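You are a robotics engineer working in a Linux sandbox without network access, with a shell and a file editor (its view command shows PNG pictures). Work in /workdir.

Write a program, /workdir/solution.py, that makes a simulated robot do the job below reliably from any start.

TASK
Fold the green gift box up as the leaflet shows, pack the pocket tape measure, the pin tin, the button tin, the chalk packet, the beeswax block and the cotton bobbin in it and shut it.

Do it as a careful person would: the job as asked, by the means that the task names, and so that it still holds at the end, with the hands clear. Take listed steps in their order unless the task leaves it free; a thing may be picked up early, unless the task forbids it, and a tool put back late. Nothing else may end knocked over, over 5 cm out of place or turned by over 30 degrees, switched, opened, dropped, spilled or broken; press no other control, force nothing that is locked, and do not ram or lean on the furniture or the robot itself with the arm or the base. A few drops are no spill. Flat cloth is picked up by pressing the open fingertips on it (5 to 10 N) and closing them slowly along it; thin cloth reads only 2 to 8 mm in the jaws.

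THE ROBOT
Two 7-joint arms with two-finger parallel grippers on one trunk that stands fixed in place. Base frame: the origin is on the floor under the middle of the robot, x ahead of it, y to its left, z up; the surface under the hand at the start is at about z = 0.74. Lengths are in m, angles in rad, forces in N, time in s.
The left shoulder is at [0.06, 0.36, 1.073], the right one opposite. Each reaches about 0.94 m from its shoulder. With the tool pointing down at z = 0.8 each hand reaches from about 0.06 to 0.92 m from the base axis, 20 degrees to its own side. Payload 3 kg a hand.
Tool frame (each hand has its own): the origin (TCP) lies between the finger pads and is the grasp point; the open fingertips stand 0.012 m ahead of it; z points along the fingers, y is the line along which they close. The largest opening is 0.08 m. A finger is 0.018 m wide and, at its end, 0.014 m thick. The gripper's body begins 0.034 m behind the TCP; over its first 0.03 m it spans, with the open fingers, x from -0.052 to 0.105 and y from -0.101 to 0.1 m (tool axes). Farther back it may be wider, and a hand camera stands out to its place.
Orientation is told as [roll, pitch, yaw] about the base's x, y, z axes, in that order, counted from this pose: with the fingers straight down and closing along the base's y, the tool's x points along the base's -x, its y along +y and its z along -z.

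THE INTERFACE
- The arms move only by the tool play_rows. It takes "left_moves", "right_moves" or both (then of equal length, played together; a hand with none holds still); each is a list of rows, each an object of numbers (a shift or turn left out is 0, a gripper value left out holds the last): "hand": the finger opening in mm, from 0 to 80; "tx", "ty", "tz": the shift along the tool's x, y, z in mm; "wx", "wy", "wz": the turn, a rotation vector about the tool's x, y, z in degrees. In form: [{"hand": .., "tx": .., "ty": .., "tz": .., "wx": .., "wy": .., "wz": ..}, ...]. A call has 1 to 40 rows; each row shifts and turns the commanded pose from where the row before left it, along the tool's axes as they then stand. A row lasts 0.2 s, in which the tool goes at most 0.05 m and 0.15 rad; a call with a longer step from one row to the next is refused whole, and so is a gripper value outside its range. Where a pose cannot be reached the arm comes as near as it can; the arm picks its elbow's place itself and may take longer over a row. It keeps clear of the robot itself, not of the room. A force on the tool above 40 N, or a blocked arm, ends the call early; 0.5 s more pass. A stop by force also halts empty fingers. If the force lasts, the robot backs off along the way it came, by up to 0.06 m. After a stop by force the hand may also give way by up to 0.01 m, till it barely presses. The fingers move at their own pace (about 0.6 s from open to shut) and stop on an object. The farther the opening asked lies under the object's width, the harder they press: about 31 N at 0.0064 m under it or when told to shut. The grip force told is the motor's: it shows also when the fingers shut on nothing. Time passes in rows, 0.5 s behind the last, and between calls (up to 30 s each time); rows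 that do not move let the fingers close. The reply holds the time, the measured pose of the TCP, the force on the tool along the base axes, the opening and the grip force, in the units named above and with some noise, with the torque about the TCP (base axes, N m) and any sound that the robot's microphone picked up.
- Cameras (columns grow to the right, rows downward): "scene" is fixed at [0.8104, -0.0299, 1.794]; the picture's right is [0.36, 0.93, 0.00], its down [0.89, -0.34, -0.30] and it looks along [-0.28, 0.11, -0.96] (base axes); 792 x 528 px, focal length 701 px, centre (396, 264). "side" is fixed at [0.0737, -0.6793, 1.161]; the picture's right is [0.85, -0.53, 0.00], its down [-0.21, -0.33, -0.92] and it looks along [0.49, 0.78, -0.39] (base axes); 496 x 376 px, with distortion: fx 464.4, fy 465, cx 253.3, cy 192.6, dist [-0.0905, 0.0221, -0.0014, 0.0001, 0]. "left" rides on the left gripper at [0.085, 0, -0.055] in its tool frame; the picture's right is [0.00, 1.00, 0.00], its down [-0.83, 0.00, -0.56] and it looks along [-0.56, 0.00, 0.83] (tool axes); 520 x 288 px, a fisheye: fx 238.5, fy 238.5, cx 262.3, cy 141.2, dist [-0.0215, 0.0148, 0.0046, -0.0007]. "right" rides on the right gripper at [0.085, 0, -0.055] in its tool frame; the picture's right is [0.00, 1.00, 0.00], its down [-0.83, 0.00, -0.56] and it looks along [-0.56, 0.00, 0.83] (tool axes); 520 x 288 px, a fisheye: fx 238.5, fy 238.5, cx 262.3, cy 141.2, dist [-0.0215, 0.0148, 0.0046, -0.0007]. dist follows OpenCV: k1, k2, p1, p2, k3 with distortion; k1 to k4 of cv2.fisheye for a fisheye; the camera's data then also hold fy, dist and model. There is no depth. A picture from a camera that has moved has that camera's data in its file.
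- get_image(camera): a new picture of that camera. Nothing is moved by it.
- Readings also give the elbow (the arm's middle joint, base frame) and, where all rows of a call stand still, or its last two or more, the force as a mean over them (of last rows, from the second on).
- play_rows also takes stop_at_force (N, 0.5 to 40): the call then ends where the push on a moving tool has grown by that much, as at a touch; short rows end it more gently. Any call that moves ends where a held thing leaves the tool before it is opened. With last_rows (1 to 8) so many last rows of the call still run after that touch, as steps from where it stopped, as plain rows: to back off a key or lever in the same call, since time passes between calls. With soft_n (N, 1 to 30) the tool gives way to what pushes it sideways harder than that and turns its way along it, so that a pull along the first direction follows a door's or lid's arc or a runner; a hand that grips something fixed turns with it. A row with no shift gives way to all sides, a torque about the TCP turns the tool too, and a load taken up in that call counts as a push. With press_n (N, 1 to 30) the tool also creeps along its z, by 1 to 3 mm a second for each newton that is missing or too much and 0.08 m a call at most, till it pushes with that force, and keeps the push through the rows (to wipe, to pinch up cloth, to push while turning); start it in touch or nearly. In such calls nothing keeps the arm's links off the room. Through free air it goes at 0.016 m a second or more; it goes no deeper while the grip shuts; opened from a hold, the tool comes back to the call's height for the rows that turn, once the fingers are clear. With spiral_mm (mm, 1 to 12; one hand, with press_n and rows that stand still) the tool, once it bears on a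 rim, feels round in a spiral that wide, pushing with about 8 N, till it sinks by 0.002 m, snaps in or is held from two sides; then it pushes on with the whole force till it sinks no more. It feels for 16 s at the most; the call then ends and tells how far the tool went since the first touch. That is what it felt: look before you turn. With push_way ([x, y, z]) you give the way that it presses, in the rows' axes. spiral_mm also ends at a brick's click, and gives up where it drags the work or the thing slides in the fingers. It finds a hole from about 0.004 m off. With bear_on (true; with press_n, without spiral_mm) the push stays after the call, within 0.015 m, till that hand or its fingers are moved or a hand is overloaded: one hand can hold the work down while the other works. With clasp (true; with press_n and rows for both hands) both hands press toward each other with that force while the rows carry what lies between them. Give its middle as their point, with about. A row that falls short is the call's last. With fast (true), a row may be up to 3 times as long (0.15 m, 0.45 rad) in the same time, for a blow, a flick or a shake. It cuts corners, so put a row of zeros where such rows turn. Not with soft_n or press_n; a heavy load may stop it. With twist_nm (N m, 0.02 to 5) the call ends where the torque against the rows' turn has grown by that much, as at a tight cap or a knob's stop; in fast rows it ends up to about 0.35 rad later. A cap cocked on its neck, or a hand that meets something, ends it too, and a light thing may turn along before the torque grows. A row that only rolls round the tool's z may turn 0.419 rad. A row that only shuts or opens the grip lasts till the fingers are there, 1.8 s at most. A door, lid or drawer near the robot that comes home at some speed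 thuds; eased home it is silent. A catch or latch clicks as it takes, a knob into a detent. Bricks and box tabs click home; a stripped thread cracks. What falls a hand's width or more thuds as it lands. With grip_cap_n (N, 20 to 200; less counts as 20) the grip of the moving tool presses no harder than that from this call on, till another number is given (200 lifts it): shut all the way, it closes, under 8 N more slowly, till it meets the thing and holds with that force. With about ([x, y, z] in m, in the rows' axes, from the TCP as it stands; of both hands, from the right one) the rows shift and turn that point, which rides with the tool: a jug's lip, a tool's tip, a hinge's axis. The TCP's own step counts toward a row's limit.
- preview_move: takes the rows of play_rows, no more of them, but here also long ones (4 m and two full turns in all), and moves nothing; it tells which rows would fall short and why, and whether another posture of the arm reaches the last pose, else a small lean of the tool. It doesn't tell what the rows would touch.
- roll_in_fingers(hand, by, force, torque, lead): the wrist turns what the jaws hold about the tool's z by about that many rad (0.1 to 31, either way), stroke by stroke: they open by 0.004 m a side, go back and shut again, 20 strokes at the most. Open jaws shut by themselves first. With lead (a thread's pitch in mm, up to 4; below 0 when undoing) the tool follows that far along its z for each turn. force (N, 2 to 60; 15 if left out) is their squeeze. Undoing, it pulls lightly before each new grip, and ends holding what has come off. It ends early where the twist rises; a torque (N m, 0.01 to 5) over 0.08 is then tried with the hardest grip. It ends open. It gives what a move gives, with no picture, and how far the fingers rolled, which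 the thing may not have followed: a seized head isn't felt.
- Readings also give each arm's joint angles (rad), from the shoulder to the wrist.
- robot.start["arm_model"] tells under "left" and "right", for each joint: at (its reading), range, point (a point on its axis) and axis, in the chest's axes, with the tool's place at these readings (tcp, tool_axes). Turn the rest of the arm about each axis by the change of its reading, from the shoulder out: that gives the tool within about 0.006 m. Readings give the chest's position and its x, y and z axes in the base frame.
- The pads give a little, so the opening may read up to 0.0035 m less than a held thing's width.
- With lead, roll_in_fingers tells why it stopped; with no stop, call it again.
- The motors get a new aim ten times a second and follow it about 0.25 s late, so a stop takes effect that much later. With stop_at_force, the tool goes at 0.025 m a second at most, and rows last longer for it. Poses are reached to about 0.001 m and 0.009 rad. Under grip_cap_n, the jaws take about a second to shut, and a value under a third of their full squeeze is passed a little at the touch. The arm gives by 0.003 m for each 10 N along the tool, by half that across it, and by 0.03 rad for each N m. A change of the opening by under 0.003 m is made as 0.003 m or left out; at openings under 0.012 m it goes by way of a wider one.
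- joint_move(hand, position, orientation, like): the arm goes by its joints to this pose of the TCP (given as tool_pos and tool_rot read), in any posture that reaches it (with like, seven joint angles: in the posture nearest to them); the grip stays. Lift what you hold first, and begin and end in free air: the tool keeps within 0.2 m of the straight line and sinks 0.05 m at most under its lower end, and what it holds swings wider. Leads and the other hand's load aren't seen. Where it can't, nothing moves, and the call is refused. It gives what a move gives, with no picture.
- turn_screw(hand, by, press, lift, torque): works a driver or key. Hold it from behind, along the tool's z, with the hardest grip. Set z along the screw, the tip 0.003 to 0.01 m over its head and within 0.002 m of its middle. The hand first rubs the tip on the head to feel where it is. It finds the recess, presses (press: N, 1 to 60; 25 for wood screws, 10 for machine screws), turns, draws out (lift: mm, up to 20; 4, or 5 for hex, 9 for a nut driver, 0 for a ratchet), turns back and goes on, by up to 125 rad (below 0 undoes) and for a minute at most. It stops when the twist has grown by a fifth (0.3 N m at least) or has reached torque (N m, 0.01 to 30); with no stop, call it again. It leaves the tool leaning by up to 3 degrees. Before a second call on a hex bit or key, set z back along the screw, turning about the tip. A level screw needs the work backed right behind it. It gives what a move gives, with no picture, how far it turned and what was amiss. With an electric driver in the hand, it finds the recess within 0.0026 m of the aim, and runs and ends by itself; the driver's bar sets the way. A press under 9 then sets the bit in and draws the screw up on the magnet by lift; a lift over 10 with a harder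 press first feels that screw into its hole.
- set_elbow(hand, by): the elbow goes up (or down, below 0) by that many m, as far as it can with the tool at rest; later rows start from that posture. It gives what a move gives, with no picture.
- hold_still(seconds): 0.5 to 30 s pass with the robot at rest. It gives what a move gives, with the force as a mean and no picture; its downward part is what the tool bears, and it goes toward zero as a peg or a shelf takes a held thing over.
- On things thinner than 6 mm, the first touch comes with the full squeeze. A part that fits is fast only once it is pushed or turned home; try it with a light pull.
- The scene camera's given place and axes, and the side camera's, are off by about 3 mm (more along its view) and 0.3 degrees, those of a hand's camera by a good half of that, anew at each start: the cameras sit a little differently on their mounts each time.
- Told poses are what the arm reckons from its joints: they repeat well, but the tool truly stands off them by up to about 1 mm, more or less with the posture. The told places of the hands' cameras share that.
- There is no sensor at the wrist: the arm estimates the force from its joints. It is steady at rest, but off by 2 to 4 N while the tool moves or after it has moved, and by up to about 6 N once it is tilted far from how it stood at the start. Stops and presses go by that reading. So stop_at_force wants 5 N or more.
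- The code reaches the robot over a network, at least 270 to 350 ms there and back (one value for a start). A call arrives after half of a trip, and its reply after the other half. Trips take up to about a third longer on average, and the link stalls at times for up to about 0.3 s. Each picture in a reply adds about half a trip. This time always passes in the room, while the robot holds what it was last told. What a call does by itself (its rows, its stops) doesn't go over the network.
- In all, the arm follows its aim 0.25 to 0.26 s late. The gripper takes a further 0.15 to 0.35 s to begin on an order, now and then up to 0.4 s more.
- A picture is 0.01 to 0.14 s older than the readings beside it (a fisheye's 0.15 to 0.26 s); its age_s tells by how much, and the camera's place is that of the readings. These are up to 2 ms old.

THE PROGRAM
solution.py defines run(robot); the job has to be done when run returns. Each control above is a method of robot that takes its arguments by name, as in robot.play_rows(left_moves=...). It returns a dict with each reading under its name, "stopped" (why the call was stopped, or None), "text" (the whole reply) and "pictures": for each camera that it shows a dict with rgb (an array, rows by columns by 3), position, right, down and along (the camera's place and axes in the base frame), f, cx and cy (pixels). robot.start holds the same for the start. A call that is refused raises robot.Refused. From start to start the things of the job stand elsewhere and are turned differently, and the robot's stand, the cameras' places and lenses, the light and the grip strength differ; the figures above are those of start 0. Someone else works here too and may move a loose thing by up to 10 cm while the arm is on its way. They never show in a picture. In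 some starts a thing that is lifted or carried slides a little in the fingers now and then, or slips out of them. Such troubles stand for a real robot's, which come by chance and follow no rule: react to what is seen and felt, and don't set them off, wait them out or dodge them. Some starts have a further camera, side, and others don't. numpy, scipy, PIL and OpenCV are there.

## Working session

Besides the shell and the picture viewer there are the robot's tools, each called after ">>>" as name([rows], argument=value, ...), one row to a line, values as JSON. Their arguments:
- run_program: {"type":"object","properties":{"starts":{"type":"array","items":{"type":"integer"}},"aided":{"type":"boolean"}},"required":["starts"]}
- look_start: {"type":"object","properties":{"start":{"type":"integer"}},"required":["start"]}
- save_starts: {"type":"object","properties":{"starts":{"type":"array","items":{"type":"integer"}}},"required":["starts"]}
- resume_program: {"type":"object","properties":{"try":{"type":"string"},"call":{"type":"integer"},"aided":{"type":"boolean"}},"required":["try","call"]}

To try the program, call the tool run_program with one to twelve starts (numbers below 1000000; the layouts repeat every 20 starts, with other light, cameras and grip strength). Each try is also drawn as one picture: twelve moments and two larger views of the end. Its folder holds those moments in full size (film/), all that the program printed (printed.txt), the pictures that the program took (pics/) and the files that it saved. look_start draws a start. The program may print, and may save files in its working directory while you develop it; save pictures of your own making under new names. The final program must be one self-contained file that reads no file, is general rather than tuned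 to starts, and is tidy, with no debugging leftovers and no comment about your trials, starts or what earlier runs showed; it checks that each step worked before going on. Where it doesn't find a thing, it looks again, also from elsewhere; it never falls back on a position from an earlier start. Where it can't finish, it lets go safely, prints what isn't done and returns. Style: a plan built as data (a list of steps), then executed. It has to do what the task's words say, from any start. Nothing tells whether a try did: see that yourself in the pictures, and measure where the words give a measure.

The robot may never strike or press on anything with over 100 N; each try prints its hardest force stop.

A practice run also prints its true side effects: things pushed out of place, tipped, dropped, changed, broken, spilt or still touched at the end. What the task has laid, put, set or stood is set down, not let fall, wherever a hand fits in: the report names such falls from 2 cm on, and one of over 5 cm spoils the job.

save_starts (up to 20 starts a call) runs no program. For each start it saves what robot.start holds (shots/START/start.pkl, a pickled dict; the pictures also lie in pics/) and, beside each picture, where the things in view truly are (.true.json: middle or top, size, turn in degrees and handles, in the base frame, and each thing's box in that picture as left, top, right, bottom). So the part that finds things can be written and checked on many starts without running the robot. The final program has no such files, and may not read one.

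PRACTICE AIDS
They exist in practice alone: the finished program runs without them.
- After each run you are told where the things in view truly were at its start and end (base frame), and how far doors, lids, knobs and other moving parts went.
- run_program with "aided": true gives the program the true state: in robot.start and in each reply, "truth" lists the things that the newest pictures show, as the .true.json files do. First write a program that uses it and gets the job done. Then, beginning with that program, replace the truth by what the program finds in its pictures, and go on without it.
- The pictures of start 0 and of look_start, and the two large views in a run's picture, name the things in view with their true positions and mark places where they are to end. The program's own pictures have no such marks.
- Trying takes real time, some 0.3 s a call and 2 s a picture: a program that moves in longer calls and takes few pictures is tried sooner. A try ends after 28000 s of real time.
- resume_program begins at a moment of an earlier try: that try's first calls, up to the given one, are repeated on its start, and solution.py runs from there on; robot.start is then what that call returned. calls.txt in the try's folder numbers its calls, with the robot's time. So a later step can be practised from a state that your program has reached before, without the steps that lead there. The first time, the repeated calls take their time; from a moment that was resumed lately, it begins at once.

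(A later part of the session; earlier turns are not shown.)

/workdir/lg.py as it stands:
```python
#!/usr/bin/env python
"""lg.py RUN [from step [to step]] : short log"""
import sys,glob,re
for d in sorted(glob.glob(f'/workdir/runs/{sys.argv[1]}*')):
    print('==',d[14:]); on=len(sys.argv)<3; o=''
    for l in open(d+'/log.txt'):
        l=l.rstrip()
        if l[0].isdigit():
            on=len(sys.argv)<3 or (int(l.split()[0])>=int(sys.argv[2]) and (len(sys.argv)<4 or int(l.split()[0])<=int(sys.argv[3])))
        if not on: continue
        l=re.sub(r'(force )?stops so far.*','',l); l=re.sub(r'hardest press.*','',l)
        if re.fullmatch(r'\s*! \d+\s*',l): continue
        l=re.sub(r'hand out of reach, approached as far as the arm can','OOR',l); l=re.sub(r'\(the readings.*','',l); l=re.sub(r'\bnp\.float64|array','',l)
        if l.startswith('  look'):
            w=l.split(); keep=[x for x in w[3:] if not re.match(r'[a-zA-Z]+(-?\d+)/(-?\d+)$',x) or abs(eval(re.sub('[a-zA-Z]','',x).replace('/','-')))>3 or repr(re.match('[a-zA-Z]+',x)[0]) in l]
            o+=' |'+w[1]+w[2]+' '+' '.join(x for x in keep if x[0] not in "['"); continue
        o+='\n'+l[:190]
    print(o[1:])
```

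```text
truly, parts that move: green gift box front wall turns from 90 (shut) to 0 (open) degrees: -0 at the start, -0 to 91.8 on the way, 89.4 at the end; green gift box wall top turns from 90 (shut) to 0 (open) degrees: -0 at the start, -0 to 97.2 on the way, 85.9 at the end; green gift box left front ear turns from 90 (shut) to 0 (open) degrees: -0 at the start, -8.5 to 139.9 on the way, 89.6 at the end; green gift box inner wall turns from 90 (shut) to 0 (open) degrees: -0 at the start, -0 to 102.9 on the way, 93.2 at the end; green gift box left side turns from 90 (shut) to 0 (open) degrees: 0 at the start, -0.7 to 140.2 on the way, 89.6 at the end; green gift box right front ear turns from 90 (shut) to 0 (open) degrees: -0 at the start, -6.2 to 140.2 on the way, 89.6 at the end; green gift box right side turns from 90 (shut) to 0 (open) degrees: 0 at the start, 0 to 138.8 on the way, 89.6 at the end; green gift box back wall turns from 90 (shut) to 0 (open) degrees: -0 at the start, -0.6 to 90.5 on the way, 87.6 at the end
crease the near wing: stopped in row 2 (left hand): the force on the tool passed its limit at 40 N (the readin
raise the back wall: test exception at call 262 row 2
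done

start 426: the program ran to its end; ended at 1043 s after 419 calls; force stops 0; side effects: none; picture: runs/091_start426/film.png
truly, at the start (base frame, m): green gift box middle [0.466, 0.037, 0.741], turned 12.0 degrees; pocket tape measure middle [0.6, -0.256, 0.749], turned 162.0 degrees; green gift box inside top [0.466, 0.039, 0.743], turned 12.0 degrees; pin tin middle [0.304, -0.157, 0.748], turned -22.0 degrees; button tin middle [0.35, -0.27, 0.749], turned 56.0 degrees; chalk packet middle [0.502, -0.253, 0.748], turned 55.0 degrees; beeswax block middle [0.417, -0.348, 0.749], turned 55.0 degrees; cotton bobbin middle [0.514, -0.385, 0.749], turned 59.0 degrees; green gift box back wall middle [0.444, 0.142, 0.741], turned to -0.0 degrees (shut 90.0, open 0.0); green gift box right side middle [0.581, 0.062, 0.741], turned to 0.0 degrees (shut 90.0, open 0.0); green gift box right back ear middle [0.558, 0.166, 0.741], turned to 0.0 degrees (shut 90.0, open 0.0); green gift box front wall middle [0.489, -0.067, 0.741], turned to -0.0 degrees (shut 90.0, open 0.0); green gift box left side middle [0.352, 0.013, 0.741], turned to 0.0 degrees (shut 90.0, open 0.0); green gift box wall top middle [0.495, -0.095, 0.741], turned to -0.0 degrees (shut 90.0, open 0.0); green gift box left back ear middle [0.33, 0.117, 0.741], turned to 0.0 degrees (shut 90.0, open 0.0); green gift box right front ear middle [0.603, -0.043, 0.741], turned to -0.0 degrees (shut 90.0, open 0.0)
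truly, at the end (base frame, m): green gift box middle [0.447, 0.142, 0.741], turned 7.0 degrees; pocket tape measure middle [0.4, 0.109, 0.752], turned 160.0 degrees; green gift box inside top [0.446, 0.143, 0.743], turned 7.0 degrees; pin tin middle [0.385, 0.172, 0.751], turned 97.0 degrees; button tin middle [0.503, 0.117, 0.752], turned 52.0 degrees; chalk packet middle [0.498, 0.185, 0.751], turned 98.0 degrees; beeswax block middle [0.439, 0.184, 0.752], turned 98.0 degrees; cotton bobbin middle [0.449, 0.121, 0.752], turned 59.0 degrees; green gift box wall top middle [0.457, 0.064, 0.792], turned to 81.0 degrees (shut 90.0, open 0.0); green gift box front wall middle [0.457, 0.06, 0.767], turned to 89.5 degrees (shut 90.0, open 0.0); green gift box inner wall middle [0.456, 0.067, 0.768], turned to 98.1 degrees (shut 90.0, open 0.0); green gift box lid flap middle [0.455, 0.072, 0.769], turned to 86.6 degrees (shut 90.0, open 0.0); green gift box left front ear middle [0.394, 0.056, 0.767], turned to 89.6 degrees (shut 90.0, open 0.0); green gift box right front ear middle [0.519, 0.072, 0.767], turned to 89.6 degrees (shut 90.0, open 0.0); green gift box lid middle [0.446, 0.149, 0.791], turned to 93.1 degrees (shut 90.0, open 0.0); green gift box left lid wing middle [0.363, 0.135, 0.771], turned to 98.5 degrees (shut 90.0, open 0.0)
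truly, parts that move: green gift box back wall turns from 90 (shut) to 0 (open) degrees: -0 at the start, -5.8 to 90.5 on the way, 87.6 at the end; green gift box right side turns from 90 (shut) to 0 (open) degrees: 0 at the start, 0 to 140.2 on the way, 89.3 at the end; green gift box right back ear turns from 90 (shut) to 0 (open) degrees: 0 at the start, -8.7 to 145.7 on the way, 89.5 at the end; green gift box front wall turns from 90 (shut) to 0 (open) degrees: -0 at the start, -0 to 90.5 on the way, 89.5 at the end; green gift box left side turns from 90 (shut) to 0 (open) degrees: 0 at the start, 0 to 141.3 on the way, 89.3 at the end; green gift box wall top turns from 90 (shut) to 0 (open) degrees: -0 at the start, -0 to 97 on the way, 81 at the end; green gift box left back ear turns from 90 (shut) to 0 (open) degrees: 0 at the start, -11 to 143.2 on the way, 89.5 at the end; green gift box right front ear turns from 90 (shut) to 0 (open) degrees: -0 at the start, -8.4 to 140.7 on the way, 89.6 at the end
shut the lid: test exception at call 377 row 16
done

start 427: the program ran to its end; ended at 1086 s after 447 calls; force stops 1, the hardest at 40 N; side effects: gift tape on the floor; gift pins on the floor; gift buttons on the floor; gift chalk on the floor; gift wax on the floor; gift cotton on the floor; picture: runs/091_start427/film.png
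truly, at the start (base frame, m): green gift box middle [0.569, 0.038, 0.741], turned 1.0 degrees; pocket tape measure middle [0.498, -0.224, 0.749], turned -35.0 degrees; green gift box inside top [0.569, 0.04, 0.743], turned 1.0 degrees; pin tin middle [0.685, -0.32, 0.748], turned 176.0 degrees; button tin middle [0.643, -0.215, 0.749], turned -112.0 degrees; chalk packet middle [0.756, -0.197, 0.748], turned -85.0 degrees; beeswax block middle [0.773, -0.332, 0.749], turned 100.0 degrees; cotton bobbin middle [0.772, -0.104, 0.749], turned -104.0 degrees; green gift box left side middle [0.452, 0.037, 0.741], turned to 0.0 degrees (shut 90.0, open 0.0); green gift box left back ear middle [0.451, 0.143, 0.741], turned to 0.0 degrees (shut 90.0, open 0.0); green gift box left front ear middle [0.453, -0.071, 0.741], turned to -0.0 degrees (shut 90.0, open 0.0); green gift box back wall middle [0.567, 0.145, 0.741], turned to -0.0 degrees (shut 90.0, open 0.0); green gift box front wall middle [0.57, -0.069, 0.741], turned to -0.0 degrees (shut 90.0, open 0.0); green gift box wall top middle [0.57, -0.097, 0.741], turned to -0.0 degrees (shut 90.0, open 0.0); green gift box inner wall middle [0.571, -0.125, 0.741], turned to -0.0 degrees (shut 90.0, open 0.0); green gift box right side middle [0.685, 0.039, 0.741], turned to 0.0 degrees (shut 90.0, open 0.0)
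truly, at the end (base frame, m): green gift box middle [0.593, 0.246, 0.052], turned -134.0 degrees; pocket tape measure middle [0.526, 0.346, 0.025], turned 1.0 degrees; pin tin middle [0.011, 0.642, 0.008], turned 16.0 degrees; button tin middle [0.202, 0.306, 0.009], turned -171.0 degrees; chalk packet middle [0.284, 0.27, 0.008], turned 108.0 degrees; beeswax block middle [0.226, 0.401, 0.009], turned 120.0 degrees; cotton bobbin middle [0.374, 0.364, 0.009], turned 56.0 degrees
truly, parts that move: green gift box left side turns from 90 (shut) to 0 (open) degrees: 0 at the start, 0 to 141.5 on the way, 89.1 at the end; green gift box left back ear turns from 90 (shut) to 0 (open) degrees: 0 at the start, -11.4 to 143.7 on the way, 82.7 at the end; green gift box left front ear turns from 90 (shut) to 0 (open) degrees: -0 at the start, -11.2 to 139.5 on the way, 89.6 at the end; green gift box back wall turns from 90 (shut) to 0 (open) degrees: -0 at the start, -19.6 to 90.5 on the way, -19.5 at the end; green gift box front wall turns from 90 (shut) to 0 (open) degrees: -0 at the start, -0 to 91.4 on the way, 89.4 at the end; green gift box wall top turns from 90 (shut) to 0 (open) degrees: -0 at the start, -0 to 97.1 on the way, 87 at the end; green gift box inner wall turns from 90 (shut) to 0 (open) degrees: -0 at the start, -0 to 100.2 on the way, 92.2 at the end; green gift box right side turns from 90 (shut) to 0 (open) degrees: 0 at the start, 0 to 139.4 on the way, 89.1 at the end
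raise the back wall: test exception at call 224 row 8
shut the lid: stopped in row 6 (left hand): the force on the tool passed its limit at 40 N (the readings are f
shut the lid: the lid does not stay shut
shut the lid: the box does not look as it should
shut the lid: the box does not look as it should
shut the lid: the box does not look as it should
Not done from 22 shut the lid

start 428: the program ran to its end; ended at 1064 s after 436 calls; force stops 0; side effects: none; picture: runs/091_start428/film.png
truly, at the start (base frame, m): green gift box middle [0.39, 0.113, 0.741], turned 7.0 degrees; pocket tape measure middle [0.475, -0.134, 0.749], turned 127.0 degrees; green gift box inside top [0.389, 0.115, 0.743], turned 7.0 degrees; pin tin middle [0.318, -0.18, 0.748], turned -145.0 degrees; button tin middle [0.539, -0.347, 0.749], turned 169.0 degrees; chalk packet middle [0.567, -0.261, 0.748], turned -68.0 degrees; beeswax block middle [0.568, -0.111, 0.749], turned -63.0 degrees; cotton bobbin middle [0.379, -0.286, 0.749], turned 94.0 degrees; green gift box right front ear middle [0.519, 0.021, 0.741], turned to -0.0 degrees (shut 90.0, open 0.0); green gift box front wall middle [0.403, 0.007, 0.741], turned to -0.0 degrees (shut 90.0, open 0.0); green gift box right side middle [0.505, 0.128, 0.741], turned to 0.0 degrees (shut 90.0, open 0.0); green gift box wall top middle [0.406, -0.021, 0.741], turned to -0.0 degrees (shut 90.0, open 0.0); green gift box inner wall middle [0.41, -0.048, 0.741], turned to -0.0 degrees (shut 90.0, open 0.0); green gift box right back ear middle [0.492, 0.233, 0.741], turned to 0.0 degrees (shut 90.0, open 0.0); green gift box left front ear middle [0.287, -0.008, 0.741], turned to -0.0 degrees (shut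 90.0, open 0.0); green gift box back wall middle [0.376, 0.219, 0.741], turned to -0.0 degrees (shut 90.0, open 0.0)
truly, at the end (base frame, m): green gift box middle [0.435, 0.124, 0.741], turned 1.0 degrees; pocket tape measure middle [0.385, 0.095, 0.752], turned 118.0 degrees; green gift box inside top [0.435, 0.126, 0.743], turned 1.0 degrees; pin tin middle [0.38, 0.159, 0.751], turned -89.0 degrees; button tin middle [0.489, 0.093, 0.752], turned -134.0 degrees; chalk packet middle [0.492, 0.164, 0.751], turned 91.0 degrees; beeswax block middle [0.434, 0.167, 0.752], turned 91.0 degrees; cotton bobbin middle [0.435, 0.104, 0.752], turned 101.0 degrees; green gift box wall top middle [0.437, 0.046, 0.792], turned to 83.6 degrees (shut 90.0, open 0.0); green gift box front wall middle [0.437, 0.042, 0.767], turned to 89.5 degrees (shut 90.0, open 0.0); green gift box inner wall middle [0.437, 0.049, 0.768], turned to 96.1 degrees (shut 90.0, open 0.0); green gift box lid flap middle [0.437, 0.054, 0.765], turned to 84.6 degrees (shut 90.0, open 0.0); green gift box right front ear middle [0.499, 0.047, 0.767], turned to 89.6 degrees (shut 90.0, open 0.0); green gift box left front ear middle [0.374, 0.044, 0.767], turned to 89.6 degrees (shut 90.0, open 0.0); green gift box lid middle [0.435, 0.131, 0.789], turned to 94.4 degrees (shut 90.0, open 0.0); green gift box right lid wing middle [0.522, 0.13, 0.769], turned to 90.4 degrees (shut 90.0, open 0.0)
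truly, parts that move: green gift box right front ear turns from 90 (shut) to 0 (open) degrees: -0 at the start, -6.7 to 139.3 on the way, 89.6 at the end; green gift box front wall turns from 90 (shut) to 0 (open) degrees: -0 at the start, -0 to 90.6 on the way, 89.5 at the end; green gift box right side turns from 90 (shut) to 0 (open) degrees: 0 at the start, 0 to 139.2 on the way, 89.6 at the end; green gift box wall top turns from 90 (shut) to 0 (open) degrees: -0 at the start, -0 to 97 on the way, 83.6 at the end; green gift box inner wall turns from 90 (shut) to 0 (open) degrees: -0 at the start, -0 to 107.1 on the way, 96.1 at the end; green gift box right back ear turns from 90 (shut) to 0 (open) degrees: 0 at the start, -6.8 to 146.8 on the way, 89.6 at the end; green gift box left front ear turns from 90 (shut) to 0 (open) degrees: -0 at the start, -11.6 to 139.3 on the way, 89.6 at the end; green gift box back wall turns from 90 (shut) to 0 (open) degrees: -0 at the start, -0.8 to 90.5 on the way, 87.6 at the end
raise the back wall: test exception at call 217 row 16
pack the button tin: stopped in row 14 (right hand): the held thing left the tool; the commanded pose is now t
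pack the beeswax block: stopped in row 9 (right hand): the held thing left the tool; the commanded pose is now
shut the lid: test exception at call 397 row 20
done

start 429: the program ran to its end; ended at 1135 s after 466 calls; force stops 1, the hardest at 40 N; side effects: none; picture: runs/091_start429/film.png
truly, at the start (base frame, m): green gift box middle [0.563, 0.165, 0.741], turned 25.0 degrees; pocket tape measure middle [0.691, -0.119, 0.749], turned -133.0 degrees; green gift box inside top [0.562, 0.166, 0.743], turned 25.0 degrees; pin tin middle [0.457, -0.047, 0.748], turned 125.0 degrees; button tin middle [0.612, -0.179, 0.749], turned 175.0 degrees; chalk packet middle [0.463, -0.325, 0.748], turned -7.0 degrees; beeswax block middle [0.49, -0.18, 0.749], turned 165.0 degrees; cotton bobbin middle [0.816, -0.227, 0.749], turned -116.0 degrees; green gift box right side middle [0.669, 0.213, 0.741], turned to 0.0 degrees (shut 90.0, open 0.0); green gift box right back ear middle [0.625, 0.31, 0.741], turned to 0.0 degrees (shut 90.0, open 0.0); green gift box right front ear middle [0.714, 0.116, 0.741], turned to -0.0 degrees (shut 90.0, open 0.0); green gift box back wall middle [0.519, 0.262, 0.741], turned to -0.0 degrees (shut 90.0, open 0.0); leaflet middle [0.907, 0.175, 0.873], turned -98.0 degrees; green gift box front wall middle [0.608, 0.068, 0.741], turned to -0.0 degrees (shut 90.0, open 0.0); green gift box wall top middle [0.62, 0.042, 0.741], turned to -0.0 degrees (shut 90.0, open 0.0); green gift box right lid wing middle [0.571, 0.401, 0.741], turned to 0.0 degrees (shut 90.0, open 0.0)
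truly, at the end (base frame, m): green gift box middle [0.489, 0.105, 0.741], turned 2.0 degrees; pocket tape measure middle [0.439, 0.076, 0.752], turned -132.0 degrees; green gift box inside top [0.489, 0.106, 0.743], turned 2.0 degrees; pin tin middle [0.431, 0.142, 0.751], turned 92.0 degrees; button tin middle [0.544, 0.073, 0.752], turned -122.0 degrees; chalk packet middle [0.545, 0.143, 0.751], turned 92.0 degrees; beeswax block middle [0.487, 0.146, 0.752], turned -88.0 degrees; cotton bobbin middle [0.491, 0.083, 0.752], turned -118.0 degrees; green gift box wall top middle [0.492, 0.026, 0.792], turned to 80.7 degrees (shut 90.0, open 0.0); green gift box front wall middle [0.492, 0.023, 0.767], turned to 89.5 degrees (shut 90.0, open 0.0); green gift box inner wall middle [0.492, 0.03, 0.768], turned to 98.4 degrees (shut 90.0, open 0.0); green gift box lid flap middle [0.491, 0.034, 0.769], turned to 86.9 degrees (shut 90.0, open 0.0); green gift box left front ear middle [0.429, 0.024, 0.767], turned to 89.6 degrees (shut 90.0, open 0.0); green gift box right front ear middle [0.554, 0.028, 0.767], turned to 89.6 degrees (shut 90.0, open 0.0); green gift box lid middle [0.489, 0.111, 0.791], turned to 92.9 degrees (shut 90.0, open 0.0); green gift box left lid wing middle [0.402, 0.106, 0.771], turned to 90.4 degrees (shut 90.0, open 0.0)
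truly, parts that move: green gift box right side turns from 90 (shut) to 0 (open) degrees: 0 at the start, 0 to 139 on the way, 89.3 at the end; green gift box right back ear turns from 90 (shut) to 0 (open) degrees: 0 at the start, -6.7 to 145.1 on the way, 89.5 at the end; green gift box right front ear turns from 90 (shut) to 0 (open) degrees: -0 at the start, -6.5 to 138.9 on the way, 89.6 at the end; green gift box back wall turns from 90 (shut) to 0 (open) degrees: -0 at the start, -0.6 to 90.5 on the way, 87.8 at the end; green gift box front wall turns from 90 (shut) to 0 (open) degrees: -0 at the start, -0 to 90.5 on the way, 89.5 at the end; green gift box wall top turns from 90 (shut) to 0 (open) degrees: -0 at the start, -0 to 91.2 on the way, 80.7 at the end; green gift box right lid wing turns from 90 (shut) to 0 (open) degrees: 0 at the start, 0 to 154.8 on the way, 90.4 at the end; green gift box left back ear turns from 90 (shut) to 0 (open) degrees: 0 at the start, -8.2 to 143.3 on the way, 89.4 at the end
raise the back wall: test exception at call 279 row 1
shut the lid: test exception at call 423 row 21
done

start 431: the program ran to its end; ended at 903 s after 355 calls; force stops 0; side effects: none; picture: runs/091_start431/film.png
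truly, at the start (base frame, m): green gift box middle [0.501, 0.095, 0.741], turned 2.0 degrees; pocket tape measure middle [0.587, -0.342, 0.749], turned -22.0 degrees; green gift box inside top [0.501, 0.097, 0.743], turned 2.0 degrees; pin tin middle [0.53, -0.19, 0.748], turned 149.0 degrees; button tin middle [0.464, -0.265, 0.749], turned -102.0 degrees; chalk packet middle [0.452, -0.161, 0.748], turned 87.0 degrees; beeswax block middle [0.666, -0.098, 0.749], turned 93.0 degrees; cotton bobbin middle [0.708, -0.276, 0.749], turned 39.0 degrees; green gift box back wall middle [0.498, 0.202, 0.741], turned to -0.0 degrees (shut 90.0, open 0.0); green gift box right side middle [0.618, 0.099, 0.741], turned to 0.0 degrees (shut 90.0, open 0.0); green gift box right back ear middle [0.614, 0.205, 0.741], turned to 0.0 degrees (shut 90.0, open 0.0); green gift box left side middle [0.384, 0.091, 0.741], turned to 0.0 degrees (shut 90.0, open 0.0); green gift box left back ear middle [0.381, 0.198, 0.741], turned to 0.0 degrees (shut 90.0, open 0.0); green gift box front wall middle [0.504, -0.012, 0.741], turned to -0.0 degrees (shut 90.0, open 0.0); green gift box lid middle [0.494, 0.303, 0.741], turned to 0.0 degrees (shut 90.0, open 0.0); green gift box wall top middle [0.505, -0.04, 0.741], turned to -0.0 degrees (shut 90.0, open 0.0)
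truly, at the end (base frame, m): green gift box middle [0.512, 0.077, 0.741], turned 1.0 degrees; pocket tape measure middle [0.461, 0.048, 0.752], turned -18.0 degrees; green gift box inside top [0.512, 0.079, 0.743], turned 1.0 degrees; pin tin middle [0.455, 0.113, 0.751], turned -89.0 degrees; button tin middle [0.568, 0.045, 0.752], turned -113.0 degrees; chalk packet middle [0.568, 0.115, 0.751], turned 91.0 degrees; beeswax block middle [0.511, 0.119, 0.752], turned 91.0 degrees; cotton bobbin middle [0.512, 0.056, 0.752], turned 36.0 degrees; green gift box wall top middle [0.513, -0.001, 0.792], turned to 89.0 degrees (shut 90.0, open 0.0); green gift box front wall middle [0.513, -0.005, 0.767], turned to 89.4 degrees (shut 90.0, open 0.0); green gift box inner wall middle [0.513, 0.002, 0.767], turned to 90.2 degrees (shut 90.0, open 0.0); green gift box lid flap middle [0.513, 0.007, 0.766], turned to 85.5 degrees (shut 90.0, open 0.0); green gift box right front ear middle [0.576, 0.0, 0.767], turned to 89.6 degrees (shut 90.0, open 0.0); green gift box left front ear middle [0.451, -0.002, 0.767], turned to 89.6 degrees (shut 90.0, open 0.0); green gift box lid middle [0.512, 0.084, 0.789], turned to 94.2 degrees (shut 90.0, open 0.0); green gift box right lid wing middle [0.599, 0.083, 0.77], turned to 91.4 degrees (shut 90.0, open 0.0)
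truly, parts that move: green gift box back wall turns from 90 (shut) to 0 (open) degrees: -0 at the start, -0.5 to 90.5 on the way, 87.6 at the end; green gift box right side turns from 90 (shut) to 0 (open) degrees: 0 at the start, 0 to 139.7 on the way, 89.5 at the end; green gift box right back ear turns from 90 (shut) to 0 (open) degrees: 0 at the start, -7.6 to 143.6 on the way, 89.5 at the end; green gift box left side turns from 90 (shut) to 0 (open) degrees: 0 at the start, 0 to 141.5 on the way, 89.5 at the end; green gift box left back ear turns from 90 (shut) to 0 (open) degrees: 0 at the start, -11.5 to 143.3 on the way, 89.5 at the end; green gift box front wall turns from 90 (shut) to 0 (open) degrees: -0 at the start, -0 to 90.5 on the way, 89.4 at the end; green gift box lid turns from 90 (shut) to 0 (open) degrees: 0 at the start, 0 to 94.2 on the way, 94.2 at the end; green gift box wall top turns from 90 (shut) to 0 (open) degrees: -0 at the start, -0 to 96.6 on the way, 89 at the end
shut the lid: test exception at call 315 row 13
done

start 432: the program ran to its end; ended at 1245 s after 500 calls; force stops 5, the hardest at 44 N; side effects: none; picture: runs/091_start432/film.png
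truly, at the start (base frame, m): green gift box middle [0.486, 0.119, 0.741], turned 23.0 degrees; pocket tape measure middle [0.473, -0.342, 0.749], turned 171.0 degrees; green gift box inside top [0.485, 0.121, 0.743], turned 23.0 degrees; pin tin middle [0.544, -0.194, 0.748], turned 56.0 degrees; button tin middle [0.7, -0.092, 0.749], turned -128.0 degrees; chalk packet middle [0.332, -0.248, 0.748], turned 45.0 degrees; beeswax block middle [0.586, -0.337, 0.749], turned -23.0 degrees; cotton bobbin middle [0.407, -0.249, 0.749], turned -127.0 degrees; green gift box front wall middle [0.527, 0.021, 0.741], turned to -0.0 degrees (shut 90.0, open 0.0); green gift box wall top middle [0.538, -0.005, 0.741], turned to -0.0 degrees (shut 90.0, open 0.0); green gift box left front ear middle [0.42, -0.025, 0.741], turned to -0.0 degrees (shut 90.0, open 0.0); green gift box left side middle [0.378, 0.074, 0.741], turned to 0.0 degrees (shut 90.0, open 0.0); green gift box inner wall middle [0.549, -0.031, 0.741], turned to -0.0 degrees (shut 90.0, open 0.0); green gift box right front ear middle [0.635, 0.066, 0.741], turned to -0.0 degrees (shut 90.0, open 0.0); green gift box right side middle [0.593, 0.165, 0.741], turned to 0.0 degrees (shut 90.0, open 0.0); green gift box back wall middle [0.444, 0.218, 0.741], turned to -0.0 degrees (shut 90.0, open 0.0)
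truly, at the end (base frame, m): green gift box middle [0.507, 0.053, 0.741], turned 1.0 degrees; pocket tape measure middle [0.453, 0.022, 0.752], turned 166.0 degrees; green gift box inside top [0.507, 0.055, 0.743], turned 1.0 degrees; pin tin middle [0.439, 0.077, 0.751], turned 85.0 degrees; button tin middle [0.559, 0.022, 0.752], turned -134.0 degrees; chalk packet middle [0.563, 0.082, 0.751], turned 100.0 degrees; beeswax block middle [0.504, 0.098, 0.752], turned 91.0 degrees; cotton bobbin middle [0.507, 0.034, 0.752], turned -125.0 degrees; green gift box wall top middle [0.508, -0.025, 0.791], turned to 93.9 degrees (shut 90.0, open 0.0); green gift box left front ear middle [0.446, -0.026, 0.766], turned to 89.6 degrees (shut 90.0, open 0.0); green gift box front wall middle [0.508, -0.029, 0.767], turned to 89.5 degrees (shut 90.0, open 0.0); green gift box inner wall middle [0.508, -0.022, 0.766], turned to 85.2 degrees (shut 90.0, open 0.0); green gift box right front ear middle [0.569, -0.025, 0.766], turned to 89.6 degrees (shut 90.0, open 0.0); green gift box lid flap middle [0.506, 0.117, 0.944], turned to 34.3 degrees (shut 90.0, open 0.0); green gift box left side middle [0.416, 0.052, 0.767], turned to 91.5 degrees (shut 90.0, open 0.0); green gift box lid middle [0.506, 0.149, 0.855], turned to 51.1 degrees (shut 90.0, open 0.0)
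truly, parts that move: green gift box front wall turns from 90 (shut) to 0 (open) degrees: -0 at the start, -0 to 91.7 on the way, 89.5 at the end; green gift box wall top turns from 90 (shut) to 0 (open) degrees: -0 at the start, -0 to 97.1 on the way, 93.9 at the end; green gift box left front ear turns from 90 (shut) to 0 (open) degrees: -0 at the start, -9.1 to 140.6 on the way, 89.6 at the end; green gift box left side turns from 90 (shut) to 0 (open) degrees: 0 at the start, 0 to 140.5 on the way, 91.5 at the end; green gift box inner wall turns from 90 (shut) to 0 (open) degrees: -0 at the start, -0 to 104 on the way, 85.2 at the end; green gift box right front ear turns from 90 (shut) to 0 (open) degrees: -0 at the start, -8 to 138.4 on the way, 89.6 at the end; green gift box right side turns from 90 (shut) to 0 (open) degrees: 0 at the start, 0 to 140 on the way, 91.5 at the end; green gift box back wall turns from 90 (shut) to 0 (open) degrees: -0 at the start, -0.7 to 90.5 on the way, 51.6 at the end
raise the back wall: test exception at call 238 row 2
shut the lid: the lid does not stay shut
shut the lid: stopped in row 4 (right hand): the force on the tool passed its limit at 40 N (the readings are 
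shut the lid: stopped in row 11 (left hand): the force on the tool passed its limit at 42 N (the readings are 
shut the lid: stopped in row 12 (left hand): the force on the tool passed its limit at 42 N (the readings are 
shut the lid: stopped in row 10 (left hand): the force on the tool passed its limit at 44 N (the readings are 
Not done from 22 shut the lid

start 434: the program ran to its end; ended at 1113 s after 434 calls; force stops 0; side effects: none; picture: runs/091_start434/film.png
truly, at the start (base frame, m): green gift box middle [0.477, 0.194, 0.741], turned 17.0 degrees; pocket tape measure middle [0.49, -0.076, 0.749], turned 9.0 degrees; green gift box inside top [0.476, 0.196, 0.743], turned 17.0 degrees; pin tin middle [0.363, -0.185, 0.748], turned -119.0 degrees; button tin middle [0.372, -0.08, 0.749], turned -42.0 degrees; chalk packet middle [0.455, -0.274, 0.748], turned 79.0 degrees; beeswax block middle [0.541, -0.203, 0.749], turned -65.0 degrees; cotton bobbin middle [0.579, -0.101, 0.749], turned -93.0 degrees; green gift box right front ear middle [0.619, 0.126, 0.741], turned to -0.0 degrees (shut 90.0, open 0.0); green gift box right side middle [0.588, 0.229, 0.741], turned to 0.0 degrees (shut 90.0, open 0.0); leaflet middle [0.814, 0.261, 0.873], turned -100.0 degrees; green gift box front wall middle [0.508, 0.092, 0.741], turned to -0.0 degrees (shut 90.0, open 0.0); green gift box wall top middle [0.516, 0.065, 0.741], turned to -0.0 degrees (shut 90.0, open 0.0); green gift box right back ear middle [0.557, 0.33, 0.741], turned to 0.0 degrees (shut 90.0, open 0.0); green gift box inner wall middle [0.524, 0.039, 0.741], turned to -0.0 degrees (shut 90.0, open 0.0); green gift box back wall middle [0.445, 0.297, 0.741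], turned to -0.0 degrees (shut 90.0, open 0.0)
truly, at the end (base frame, m): green gift box middle [0.444, 0.134, 0.741], turned -1.0 degrees; pocket tape measure middle [0.393, 0.107, 0.752], turned 8.0 degrees; green gift box inside top [0.444, 0.136, 0.743], turned -1.0 degrees; pin tin middle [0.388, 0.171, 0.751], turned -91.0 degrees; button tin middle [0.499, 0.1, 0.752], turned -34.0 degrees; chalk packet middle [0.502, 0.17, 0.751], turned 89.0 degrees; beeswax block middle [0.446, 0.177, 0.752], turned -91.0 degrees; cotton bobbin middle [0.445, 0.116, 0.752], turned -100.0 degrees; green gift box wall top middle [0.443, 0.055, 0.792], turned to 83.8 degrees (shut 90.0, open 0.0); green gift box front wall middle [0.443, 0.052, 0.767], turned to 89.5 degrees (shut 90.0, open 0.0); green gift box inner wall middle [0.443, 0.059, 0.768], turned to 95.3 degrees (shut 90.0, open 0.0); green gift box lid flap middle [0.443, 0.064, 0.766], turned to 85.4 degrees (shut 90.0, open 0.0); green gift box right front ear middle [0.506, 0.055, 0.767], turned to 89.6 degrees (shut 90.0, open 0.0); green gift box left front ear middle [0.381, 0.056, 0.767], turned to 89.6 degrees (shut 90.0, open 0.0); green gift box lid middle [0.444, 0.141, 0.789], turned to 94.3 degrees (shut 90.0, open 0.0); green gift box left lid wing middle [0.36, 0.139, 0.77], turned to 98.3 degrees (shut 90.0, open 0.0)
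truly, parts that move: green gift box right front ear turns from 90 (shut) to 0 (open) degrees: -0 at the start, -6.2 to 139.4 on the way, 89.6 at the end; green gift box right side turns from 90 (shut) to 0 (open) degrees: 0 at the start, 0 to 138.8 on the way, 89.5 at the end; green gift box front wall turns from 90 (shut) to 0 (open) degrees: -0 at the start, -0 to 92.7 on the way, 89.5 at the end; green gift box wall top turns from 90 (shut) to 0 (open) degrees: -0 at the start, -0 to 97.2 on the way, 83.8 at the end; green gift box right back ear turns from 90 (shut) to 0 (open) degrees: 0 at the start, -6.3 to 145.9 on the way, 89.6 at the end; green gift box inner wall turns from 90 (shut) to 0 (open) degrees: -0 at the start, -0 to 108 on the way, 95.3 at the end; green gift box back wall turns from 90 (shut) to 0 (open) degrees: -0 at the start, -0.6 to 90.5 on the way, 87.7 at the end; green gift box lid turns from 90 (shut) to 0 (open) degrees: 0 at the start, 0 to 94.3 on the way, 94.3 at the end
raise the back wall: test exception at call 274 row 14
done

start 436: the program ran to its end; ended at 547 s after 224 calls; force stops 5, the hardest at 46 N; side effects: none; picture: runs/091_start436/film.png
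truly, at the start (base frame, m): green gift box middle [0.509, 0.208, 0.741], turned 19.0 degrees; pocket tape measure middle [0.35, -0.023, 0.749], turned -113.0 degrees; green gift box inside top [0.509, 0.209, 0.743], turned 19.0 degrees; pin tin middle [0.459, -0.241, 0.748], turned -135.0 degrees; button tin middle [0.349, -0.13, 0.749], turned 118.0 degrees; chalk packet middle [0.636, -0.178, 0.748], turned 127.0 degrees; beeswax block middle [0.524, -0.093, 0.749], turned -106.0 degrees; cotton bobbin middle [0.442, -0.161, 0.749], turned 69.0 degrees; green gift box front wall middle [0.544, 0.107, 0.741], turned to -0.0 degrees (shut 90.0, open 0.0); green gift box wall top middle [0.553, 0.08, 0.741], turned to -0.0 degrees (shut 90.0, open 0.0); green gift box inner wall middle [0.562, 0.054, 0.741], turned to -0.0 degrees (shut 90.0, open 0.0); green gift box right front ear middle [0.654, 0.144, 0.741], turned to -0.0 degrees (shut 90.0, open 0.0); green gift box right side middle [0.62, 0.246, 0.741], turned to 0.0 degrees (shut 90.0, open 0.0); green gift box left front ear middle [0.434, 0.068, 0.741], turned to -0.0 degrees (shut 90.0, open 0.0); green gift box left side middle [0.399, 0.17, 0.741], turned to 0.0 degrees (shut 90.0, open 0.0); green gift box back wall middle [0.474, 0.309, 0.741], turned to -0.0 degrees (shut 90.0, open 0.0)
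truly, at the end (base frame, m): green gift box middle [0.431, 0.241, 0.742], turned -3.0 degrees; pocket tape measure middle [0.35, -0.023, 0.749], turned -113.0 degrees; green gift box inside top [0.431, 0.243, 0.743], turned -3.0 degrees; pin tin middle [0.459, -0.241, 0.748], turned -135.0 degrees; button tin middle [0.349, -0.13, 0.749], turned 118.0 degrees; chalk packet middle [0.636, -0.178, 0.748], turned 127.0 degrees; beeswax block middle [0.524, -0.093, 0.749], turned -106.0 degrees; cotton bobbin middle [0.442, -0.161, 0.749], turned 69.0 degrees; green gift box lid flap middle [0.448, 0.546, 0.742], turned to 0.0 degrees (shut 90.0, open 0.0); green gift box lid middle [0.443, 0.449, 0.741], turned to 0.0 degrees (shut 90.0, open 0.0); green gift box right lid wing middle [0.549, 0.446, 0.742], turned to 0.1 degrees (shut 90.0, open 0.0); green gift box left lid wing middle [0.337, 0.458, 0.742], turned to 0.1 degrees (shut 90.0, open 0.0); green gift box right back ear middle [0.533, 0.342, 0.766], turned to -1.0 degrees (shut 90.0, open 0.0); green gift box left back ear middle [0.342, 0.352, 0.766], turned to -0.9 degrees (shut 90.0, open 0.0); green gift box back wall middle [0.437, 0.348, 0.742], turned to -0.0 degrees (shut 90.0, open 0.0); green gift box right side middle [0.526, 0.236, 0.766], turned to 81.2 degrees (shut 90.0, open 0.0)
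truly, parts that move: green gift box front wall turns from 90 (shut) to 0 (open) degrees: -0 at the start, -0 to 73.1 on the way, 38.1 at the end; green gift box wall top turns from 90 (shut) to 0 (open) degrees: -0 at the start, -0 to 96.4 on the way, 53.8 at the end; green gift box inner wall turns from 90 (shut) to 0 (open) degrees: -0 at the start, -0 to 55.4 on the way, 37 at the end; green gift box right front ear turns from 90 (shut) to 0 (open) degrees: -0 at the start, -6.4 to 138.5 on the way, 79.9 at the end; green gift box right side turns from 90 (shut) to 0 (open) degrees: 0 at the start, 0 to 138.9 on the way, 81.2 at the end; green gift box left front ear turns from 90 (shut) to 0 (open) degrees: -0 at the start, -10.9 to 137.6 on the way, 79.7 at the end; green gift box left side turns from 90 (shut) to 0 (open) degrees: 0 at the start, 0 to 141.3 on the way, 82.6 at the end; green gift box back wall turns from 90 (shut) to 0 (open) degrees: -0 at the start, -0 to -0 on the way, -0 at the end
fold the front wall over the ears: stopped in row 14 (right hand): the force on the tool passed its limit at 4
fold the front wall over the ears: stopped in row 6 (right hand): the force on the tool passed its limit at 42
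fold the front wall over the ears: stopped in row 5 (right hand): the force on the tool passed its limit at 46
fold the front wall over the ears: stopped in row 5 (right hand): the force on the tool passed its limit at 45
fold the front wall over the ears: stopped in row 6 (right hand): the force on the tool passed its limit at 40
Not done from 8 fold the front wall over the ears

start 438: the program ran to its end; ended at 1482 s after 624 calls; force stops 5, the hardest at 43 N; side effects: none; picture: runs/091_start438/film.png
truly, at the start (base frame, m): green gift box middle [0.569, 0.183, 0.741], turned 12.0 degrees; pocket tape measure middle [0.439, -0.01, 0.749], turned -156.0 degrees; green gift box inside top [0.569, 0.185, 0.743], turned 12.0 degrees; pin tin middle [0.516, -0.093, 0.748], turned 19.0 degrees; button tin middle [0.626, -0.182, 0.749], turned -162.0 degrees; chalk packet middle [0.622, -0.295, 0.748], turned -127.0 degrees; beeswax block middle [0.589, -0.087, 0.749], turned 72.0 degrees; cotton bobbin middle [0.709, -0.197, 0.749], turned -154.0 degrees; green gift box right side middle [0.684, 0.208, 0.741], turned to 0.0 degrees (shut 90.0, open 0.0); green gift box back wall middle [0.547, 0.288, 0.741], turned to -0.0 degrees (shut 90.0, open 0.0); green gift box front wall middle [0.592, 0.079, 0.741], turned to -0.0 degrees (shut 90.0, open 0.0); green gift box right back ear middle [0.661, 0.312, 0.741], turned to 0.0 degrees (shut 90.0, open 0.0); green gift box right front ear middle [0.706, 0.103, 0.741], turned to -0.0 degrees (shut 90.0, open 0.0); leaflet middle [0.858, 0.09, 0.873], turned -89.0 degrees; green gift box wall top middle [0.598, 0.051, 0.741], turned to -0.0 degrees (shut 90.0, open 0.0); green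 gift box inner wall middle [0.603, 0.024, 0.741], turned to -0.0 degrees (shut 90.0, open 0.0)
truly, at the end (base frame, m): green gift box middle [0.521, 0.043, 0.741], turned 0.0 degrees; pocket tape measure middle [0.468, 0.01, 0.752], turned -131.0 degrees; green gift box inside top [0.521, 0.045, 0.743], turned 0.0 degrees; pin tin middle [0.455, 0.065, 0.751], turned 81.0 degrees; button tin middle [0.574, 0.015, 0.752], turned -157.0 degrees; chalk packet middle [0.579, 0.066, 0.751], turned -80.0 degrees; beeswax block middle [0.518, 0.088, 0.752], turned 91.0 degrees; cotton bobbin middle [0.522, 0.023, 0.752], turned -163.0 degrees; green gift box wall top middle [0.521, -0.036, 0.792], turned to 87.7 degrees (shut 90.0, open 0.0); green gift box left front ear middle [0.459, -0.036, 0.767], turned to 89.6 degrees (shut 90.0, open 0.0); green gift box front wall middle [0.521, -0.039, 0.767], turned to 89.4 degrees (shut 90.0, open 0.0); green gift box inner wall middle [0.521, -0.032, 0.767], turned to 91.4 degrees (shut 90.0, open 0.0); green gift box right front ear middle [0.584, -0.036, 0.767], turned to 89.6 degrees (shut 90.0, open 0.0); green gift box lid flap middle [0.521, 0.1, 0.943], turned to 31.4 degrees (shut 90.0, open 0.0); green gift box left side middle [0.429, 0.043, 0.767], turned to 89.1 degrees (shut 90.0, open 0.0); green gift box left lid wing middle [0.432, 0.115, 0.853], turned to 83.7 degrees (shut 90.0, open 0.0)
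truly, parts that move: green gift box right side turns from 90 (shut) to 0 (open) degrees: 0 at the start, 0 to 139.4 on the way, 89.1 at the end; green gift box back wall turns from 90 (shut) to 0 (open) degrees: -0 at the start, -0.5 to 90.5 on the way, 52 at the end; green gift box front wall turns from 90 (shut) to 0 (open) degrees: -0 at the start, -0 to 92.6 on the way, 89.4 at the end; green gift box right back ear turns from 90 (shut) to 0 (open) degrees: 0 at the start, -7 to 145.5 on the way, 86.5 at the end; green gift box right front ear turns from 90 (shut) to 0 (open) degrees: -0 at the start, -6.8 to 137.1 on the way, 89.6 at the end; green gift box wall top turns from 90 (shut) to 0 (open) degrees: -0 at the start, -0 to 97.2 on the way, 87.7 at the end; green gift box inner wall turns from 90 (shut) to 0 (open) degrees: -0 at the start, -0 to 107.1 on the way, 91.4 at the end; green gift box left back ear turns from 90 (shut) to 0 (open) degrees: 0 at the start, -7.4 to 146.7 on the way, 86.5 at the end
start the flap: stopped in row 5 (left hand): the force on the tool passed its limit at 40 N (the readings are
raise the back wall: test exception at call 295 row 9
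raise the back wall: stopped in row 30 (right hand): the arm was blocked; the commanded pose is now the measur
raise the back wall: stopped in row 30 (right hand): the arm was blocked; the commanded pose is now the measur
pack the beeswax block: stopped in row 4 (right hand): the held thing left the tool; the commanded pose is now
pack the beeswax block: stopped in row 4 (right hand): the held thing left the tool; the commanded pose is now
shut the lid: the lid does not stay shut
shut the lid: stopped in row 8 (left hand): the force on the tool passed its limit at 42 N (the readings are f
shut the lid: stopped in row 4 (right hand): the force on the tool passed its limit at 40 N (the readings are 
shut the lid: stopped in row 4 (right hand): the force on the tool passed its limit at 40 N (the readings are 
shut the lid: stopped in row 9 (left hand): the force on the tool passed its limit at 43 N (the readings are f
Not done from 22 shut the lid
```

```bash
cd /workdir; for s in 427 432 438; do echo == $s; ./lg.py 091_start$s 15 15 | cut -c1-230; ./lg.py 091_start$s 22 22 | cut -c1-230 | head -24; done
```

```text
== 427
== 091_start427
15 raise the back wall call 204 t544 533,49,7 |209r d1.1,-0.1,-0.1 |214l d0.4,-1.7,-0.1 fbe80/84
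  PRINT raise the back wall: test exception at call 224 row 8 |235r d1.2,-1.4,-0.4 fl30/53 |240l d0.6,-0.6,0.2
  ! 249  the right forearm leant on something, up to 18 N
  ! 250  the right forearm leant on something, up to 16 N
  ! 251  the right forearm leant on something, up to 15 N |254l d-0.5,0.3,-0.2 fl8/8
== 091_start427
22 shut the lid call 351 t885 532,49,7 |354r d1.2,-0.7,-0.2
  ! 360 stopped in row 6 (left hand): the force on the tool passed its limit at 40 N
  PRINT shut the lid: stopped in row 6 (left hand): the force on the tool passed its limit at 40 N  |371r d0.3,-1.6,-0.1 I98/94
  slide 385 5.7 d0.9,-2.2,-0.7 ns90/89 nbe83/90 fbe84/90 B45/90 L38/67 nw103/98 fw88/90 fl8/12
  slide 387 1.6 d1.4,-1.8,-0.9 fs89/89 nbe83/90 fbe84/90 B45/90 L38/68 nw103/98 fw88/90 fl8/12
  PRINT shut the lid: the lid does not stay shut
  ! 404  heard: thud, thud, thud |411FAILED () |413FAILED () |415FAILED ()
  PRINT shut the lid: the box does not look as it should |424FAILED () |426FAILED () |428FAILED ()
  PRINT shut the lid: the box does not look as it should |437FAILED () |439FAILED () |441FAILED ()
  PRINT shut the lid: the box does not look as it should
  PRINT Not done from 22 shut the lid
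== 432
== 091_start432
15 raise the back wall call 220 t584 501,115,4 |225r d-1.8,-0.2,-0.1 |230l d-1.1,-1.4,-0.0 nbe81/85
  PRINT raise the back wall: test exception at call 238 row 2 |249r d-1.8,0.4,-0.2 fl28/53 |254l d-0.5,-1.5,-0.0 nbe81/85
  ! 263  the right forearm leant on something, up to 28 N
  ! 264  the right forearm leant on something, up to 28 N |268l d-1.1,-1.2,-0.1 fl25/28
== 091_start432
22 shut the lid call 376 t942 500,115,4 |379r d-1.3,-0.2,-0.5
  slide 394 4.9 d-1.8,-1.0,-0.3 ns89/89 nbe82/90 fbe81/90 B45/90 L38/68 nw99/98 fw91/92 fl25/33
  slide 396 1.0 d-1.7,-1.0,-0.4 ns89/89 nbe82/90 fbe81/90 B45/90 L38/69 nw99/98 fw91/92 fl25/33
  ! 404 stopped in row 5 (left hand): the force on the tool changed by as much as was asked; the commanded pose now lies on the row's line, as far along as th
  PRINT shut the lid: the lid does not stay shut |417r d-1.1,-0.0,-0.5 T82/86 I98/94 L46/51 fl25/34
  ! 426 stopped in row 4 (right hand): the force on the tool passed its limit at 40 N
  PRINT shut the lid: stopped in row 4 (right hand): the force on the tool passed its limit at 40 N  |437r d-2.0,-0.5,0.2 T82/88 I98/91 L46/51 fl25/34
  ! 450 stopped in row 11 (left hand): the force on the tool passed its limit at 42 N
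  PRINT shut the lid: stopped in row 11 (left hand): the force on the tool passed its limit at 42 N  |459r d-1.9,1.0,0.4 T82/89 I98/91 fl25/34
  ! 471 stopped in row 12 (left hand): the force on the tool passed its limit at 42 N
  PRINT shut the lid: stopped in row 12 (left hand): the force on the tool passed its limit at 42 N  |480r d-1.5,0.5,0.5 T82/94 I98/85 fl25/34
  ! 493 stopped in row 10 (left hand): the force on the tool passed its limit at 44 N
  PRINT shut the lid: stopped in row 10 (left hand): the force on the tool passed its limit at 44 N 
  PRINT Not done from 22 shut the lid
== 438
== 091_start438
15 raise the back wall call 277 t692 497,146,6 |282r d-1.1,-0.9,0.2 |287l d-1.8,-1.4,-0.2 nbe80/85
  PRINT raise the back wall: test exception at call 295 row 9 |306r d-1.0,-1.6,-0.0 fl27/53 |311l d-1.7,-2.3,-0.0 nbe80/85
  ! 320 stopped in row 30 (right hand): the arm was blocked; the commanded pose is now the measured one the right forearm leant on something, up to 20 N
  PRINT raise the back wall: stopped in row 30 (right hand): the arm was blocked; the commanded pose is now the measured one |331r d-1.0,0.1,0.1 fl52/40 |333r d-0.2,-1.4,0.3 nfe86/90 ffe86/90 fl52/40 B-0/36 |335r d-1.5,-1.3,-0.1 n
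  ! 346 stopped in row 30 (right hand): the arm was blocked; the commanded pose is now the measured one the right forearm leant on something, up to 25 N
  PRINT raise the back wall: stopped in row 30 (right hand): the arm was blocked; the commanded pose is now the measured one |357r d-0.9,-1.3,-0.4 nfe85/90 ffe85/90 fl37/26 |362l d-2.6,3.3,-0.8 nfe85/90 ffe85/90 fl16/26
  ! 368  the right forearm leant on something, up to 6 N |373l d-3.9,0.9,-1.0 nfe85/90 ffe85/90 fl4/21
== 091_start438
22 shut the lid call 503 t1189 512,105,3 |506r d-0.9,-1.4,0.2 nfe85/90 ffe85/90 fl4/21
  slide 520 4.2 d0.0,-2.6,0.1 ns89/89 nbe82/90 fbe83/90 B45/90 L38/68 nw92/91 fw91/91 fl4/28
  slide 522 2.1 d-0.7,-2.6,0.2 ns89/89 nbe82/90 fbe83/90 B45/90 L38/69 nw92/91 fw91/91 fl4/28
  slide 524 2.0 d-1.1,-2.5,0.2 ns89/89 nbe82/90 fbe83/90 B45/90 L38/69 nw92/91 fw91/91 fl4/28
  PRINT shut the lid: the lid does not stay shut |547r d-0.8,-0.3,0.0 nfe85/90 ffe85/90 L38/53 fl4/31 B46/51
  ! 560 stopped in row 8 (left hand): the force on the tool passed its limit at 42 N
  PRINT shut the lid: stopped in row 8 (left hand): the force on the tool passed its limit at 42 N  |569r d-0.8,-0.3,0.4 nfe85/90 L38/53 nw92/83 fw91/83 fl4/31 B47/52
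  ! 577 stopped in row 4 (right hand): the force on the tool passed its limit at 40 N
  PRINT shut the lid: stopped in row 4 (right hand): the force on the tool passed its limit at 40 N  |588r d-1.0,-0.5,-0.0 nfe84/90 ffe85/90 L38/53 nw92/84 fl4/31 B47/52
  ! 596 stopped in row 4 (right hand): the force on the tool passed its limit at 40 N
  PRINT shut the lid: stopped in row 4 (right hand): the force on the tool passed its limit at 40 N  |606r d0.6,0.5,0.4 nfe84/90 ffe85/90 T82/86 I98/93 L38/53 nw92/84 fl4/31 B47/52
  ! 618 stopped in row 9 (left hand): the force on the tool passed its limit at 43 N
  PRINT shut the lid: stopped in row 9 (left hand): the force on the tool passed its limit at 43 N 
  PRINT Not done from 22 shut the lid
```

```bash
cd /workdir && for s in 422 424 425 426 428 429 431 434; do ./lg.py 091_start$s 15 15 | cut -c1-200; done; grep -h "leant" runs/090*/log.txt | head
```

```text
== 091_start422
15 raise the back wall call 266 t676 492,123,5 |271r d-1.4,-0.8,-0.0 |276l d-0.8,-1.9,-0.1
  PRINT raise the back wall: test exception at call 286 row 9 |297r d-1.9,-0.2,-0.4 fl27/52 |302l d-0.8,-2.6,-0.3 nbe81/85
  ! 308  the right forearm leant on something, up to 25 N
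  ! 309  the right forearm leant on something, up to 7 N |313l d-2.5,-2.3,-0.6 fl16/20
== 091_start424
15 raise the back wall call 212 t573 493,105,-1 |217r d-1.6,0.0,-0.5 |222l d-2.2,-1.9,-0.4 nbe81/85
  PRINT raise the back wall: test exception at call 232 row 12 |243r d-2.5,1.1,-0.0 fl22/53 |248l d-1.9,-0.7,-0.0 nbe80/85
  ! 254  the right forearm leant on something, up to 14 N
  ! 255  the right forearm leant on something, up to 13 N
  ! 256  the right forearm leant on something, up to 12 N |259l d-2.5,-1.6,-0.4 fl46/48
== 091_start425
15 raise the back wall call 243 t619 528,105,-2 |248r d-0.0,1.3,-0.6 I98/94 |253l d0.4,-1.7,0.5 fbe75/83
  PRINT raise the back wall: test exception at call 262 row 2 |273r d0.6,1.1,-0.7 I98/94 fl25/53 |278l d0.7,-1.5,0.3 fbe76/83
  ! 287  the right forearm leant on something, up to 13 N
  ! 288  the right forearm leant on something, up to 14 N
  ! 289  the right forearm leant on something, up to 13 N |292l d1.4,0.1,0.4 fl52/47
== 091_start426
15 raise the back wall call 246 t634 443,157,8 |251r d0.8,-1.2,-0.3 |256l d0.1,-1.7,-0.0 fbe80/84 |270l d0.5,-2.1,-0.2 fl51/53
== 091_start428
15 raise the back wall call 197 t515 437,131,1 |202r d0.5,-0.5,-0.1 |207l d0.0,-1.9,0.1 fbe80/85
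  PRINT raise the back wall: test exception at call 217 row 16 |228r d-0.2,-0.3,-0.6 fl28/52 |233l d0.5,1.6,0.5 fbe81/85 |244l d0.5,-1.6,0.3 fl51/53
== 091_start429
15 raise the back wall call 257 t657 489,128,1 |262r d-0.2,-1.5,0.2 nfe86/90 |267l d-0.0,-1.9,0.3 nfe86/90 fbe78/84
  PRINT raise the back wall: test exception at call 279 row 1 |290r d-0.1,-1.3,0.3 nfe85/90 fl27/53 |295l d-2.1,-2.9,-0.1 nfe85/90 fl53/53
  ! 301  the right forearm leant on something, up to 23 N
  ! 302  the right forearm leant on something, up to 22 N
  ! 303  the right forearm leant on something, up to 18 N |306l d-1.6,-3.5,0.0 nfe85/90 fl50/49
== 091_start431
15 raise the back wall call 183 t491 511,100,1 |188r d2.0,0.6,-0.8 T82/86 I98/93 |193l d-1.7,-1.3,0.1 fbe78/83 T82/87 I98/94 |207l d-1.1,0.3,0.3 T82/87 I98/93 fl-2/53
== 091_start434
15 raise the back wall call 256 t683 444,140,0 |261r d-0.6,0.7,-0.2 |266l d0.4,0.5,-0.1 fbe80/85
  PRINT raise the back wall: test exception at call 274 row 14 |285r d-0.0,1.4,-0.3 fl29/52 |290l d0.0,-1.8,-0.6 |304l d3.2,-0.4,0.1 fl52/54
```

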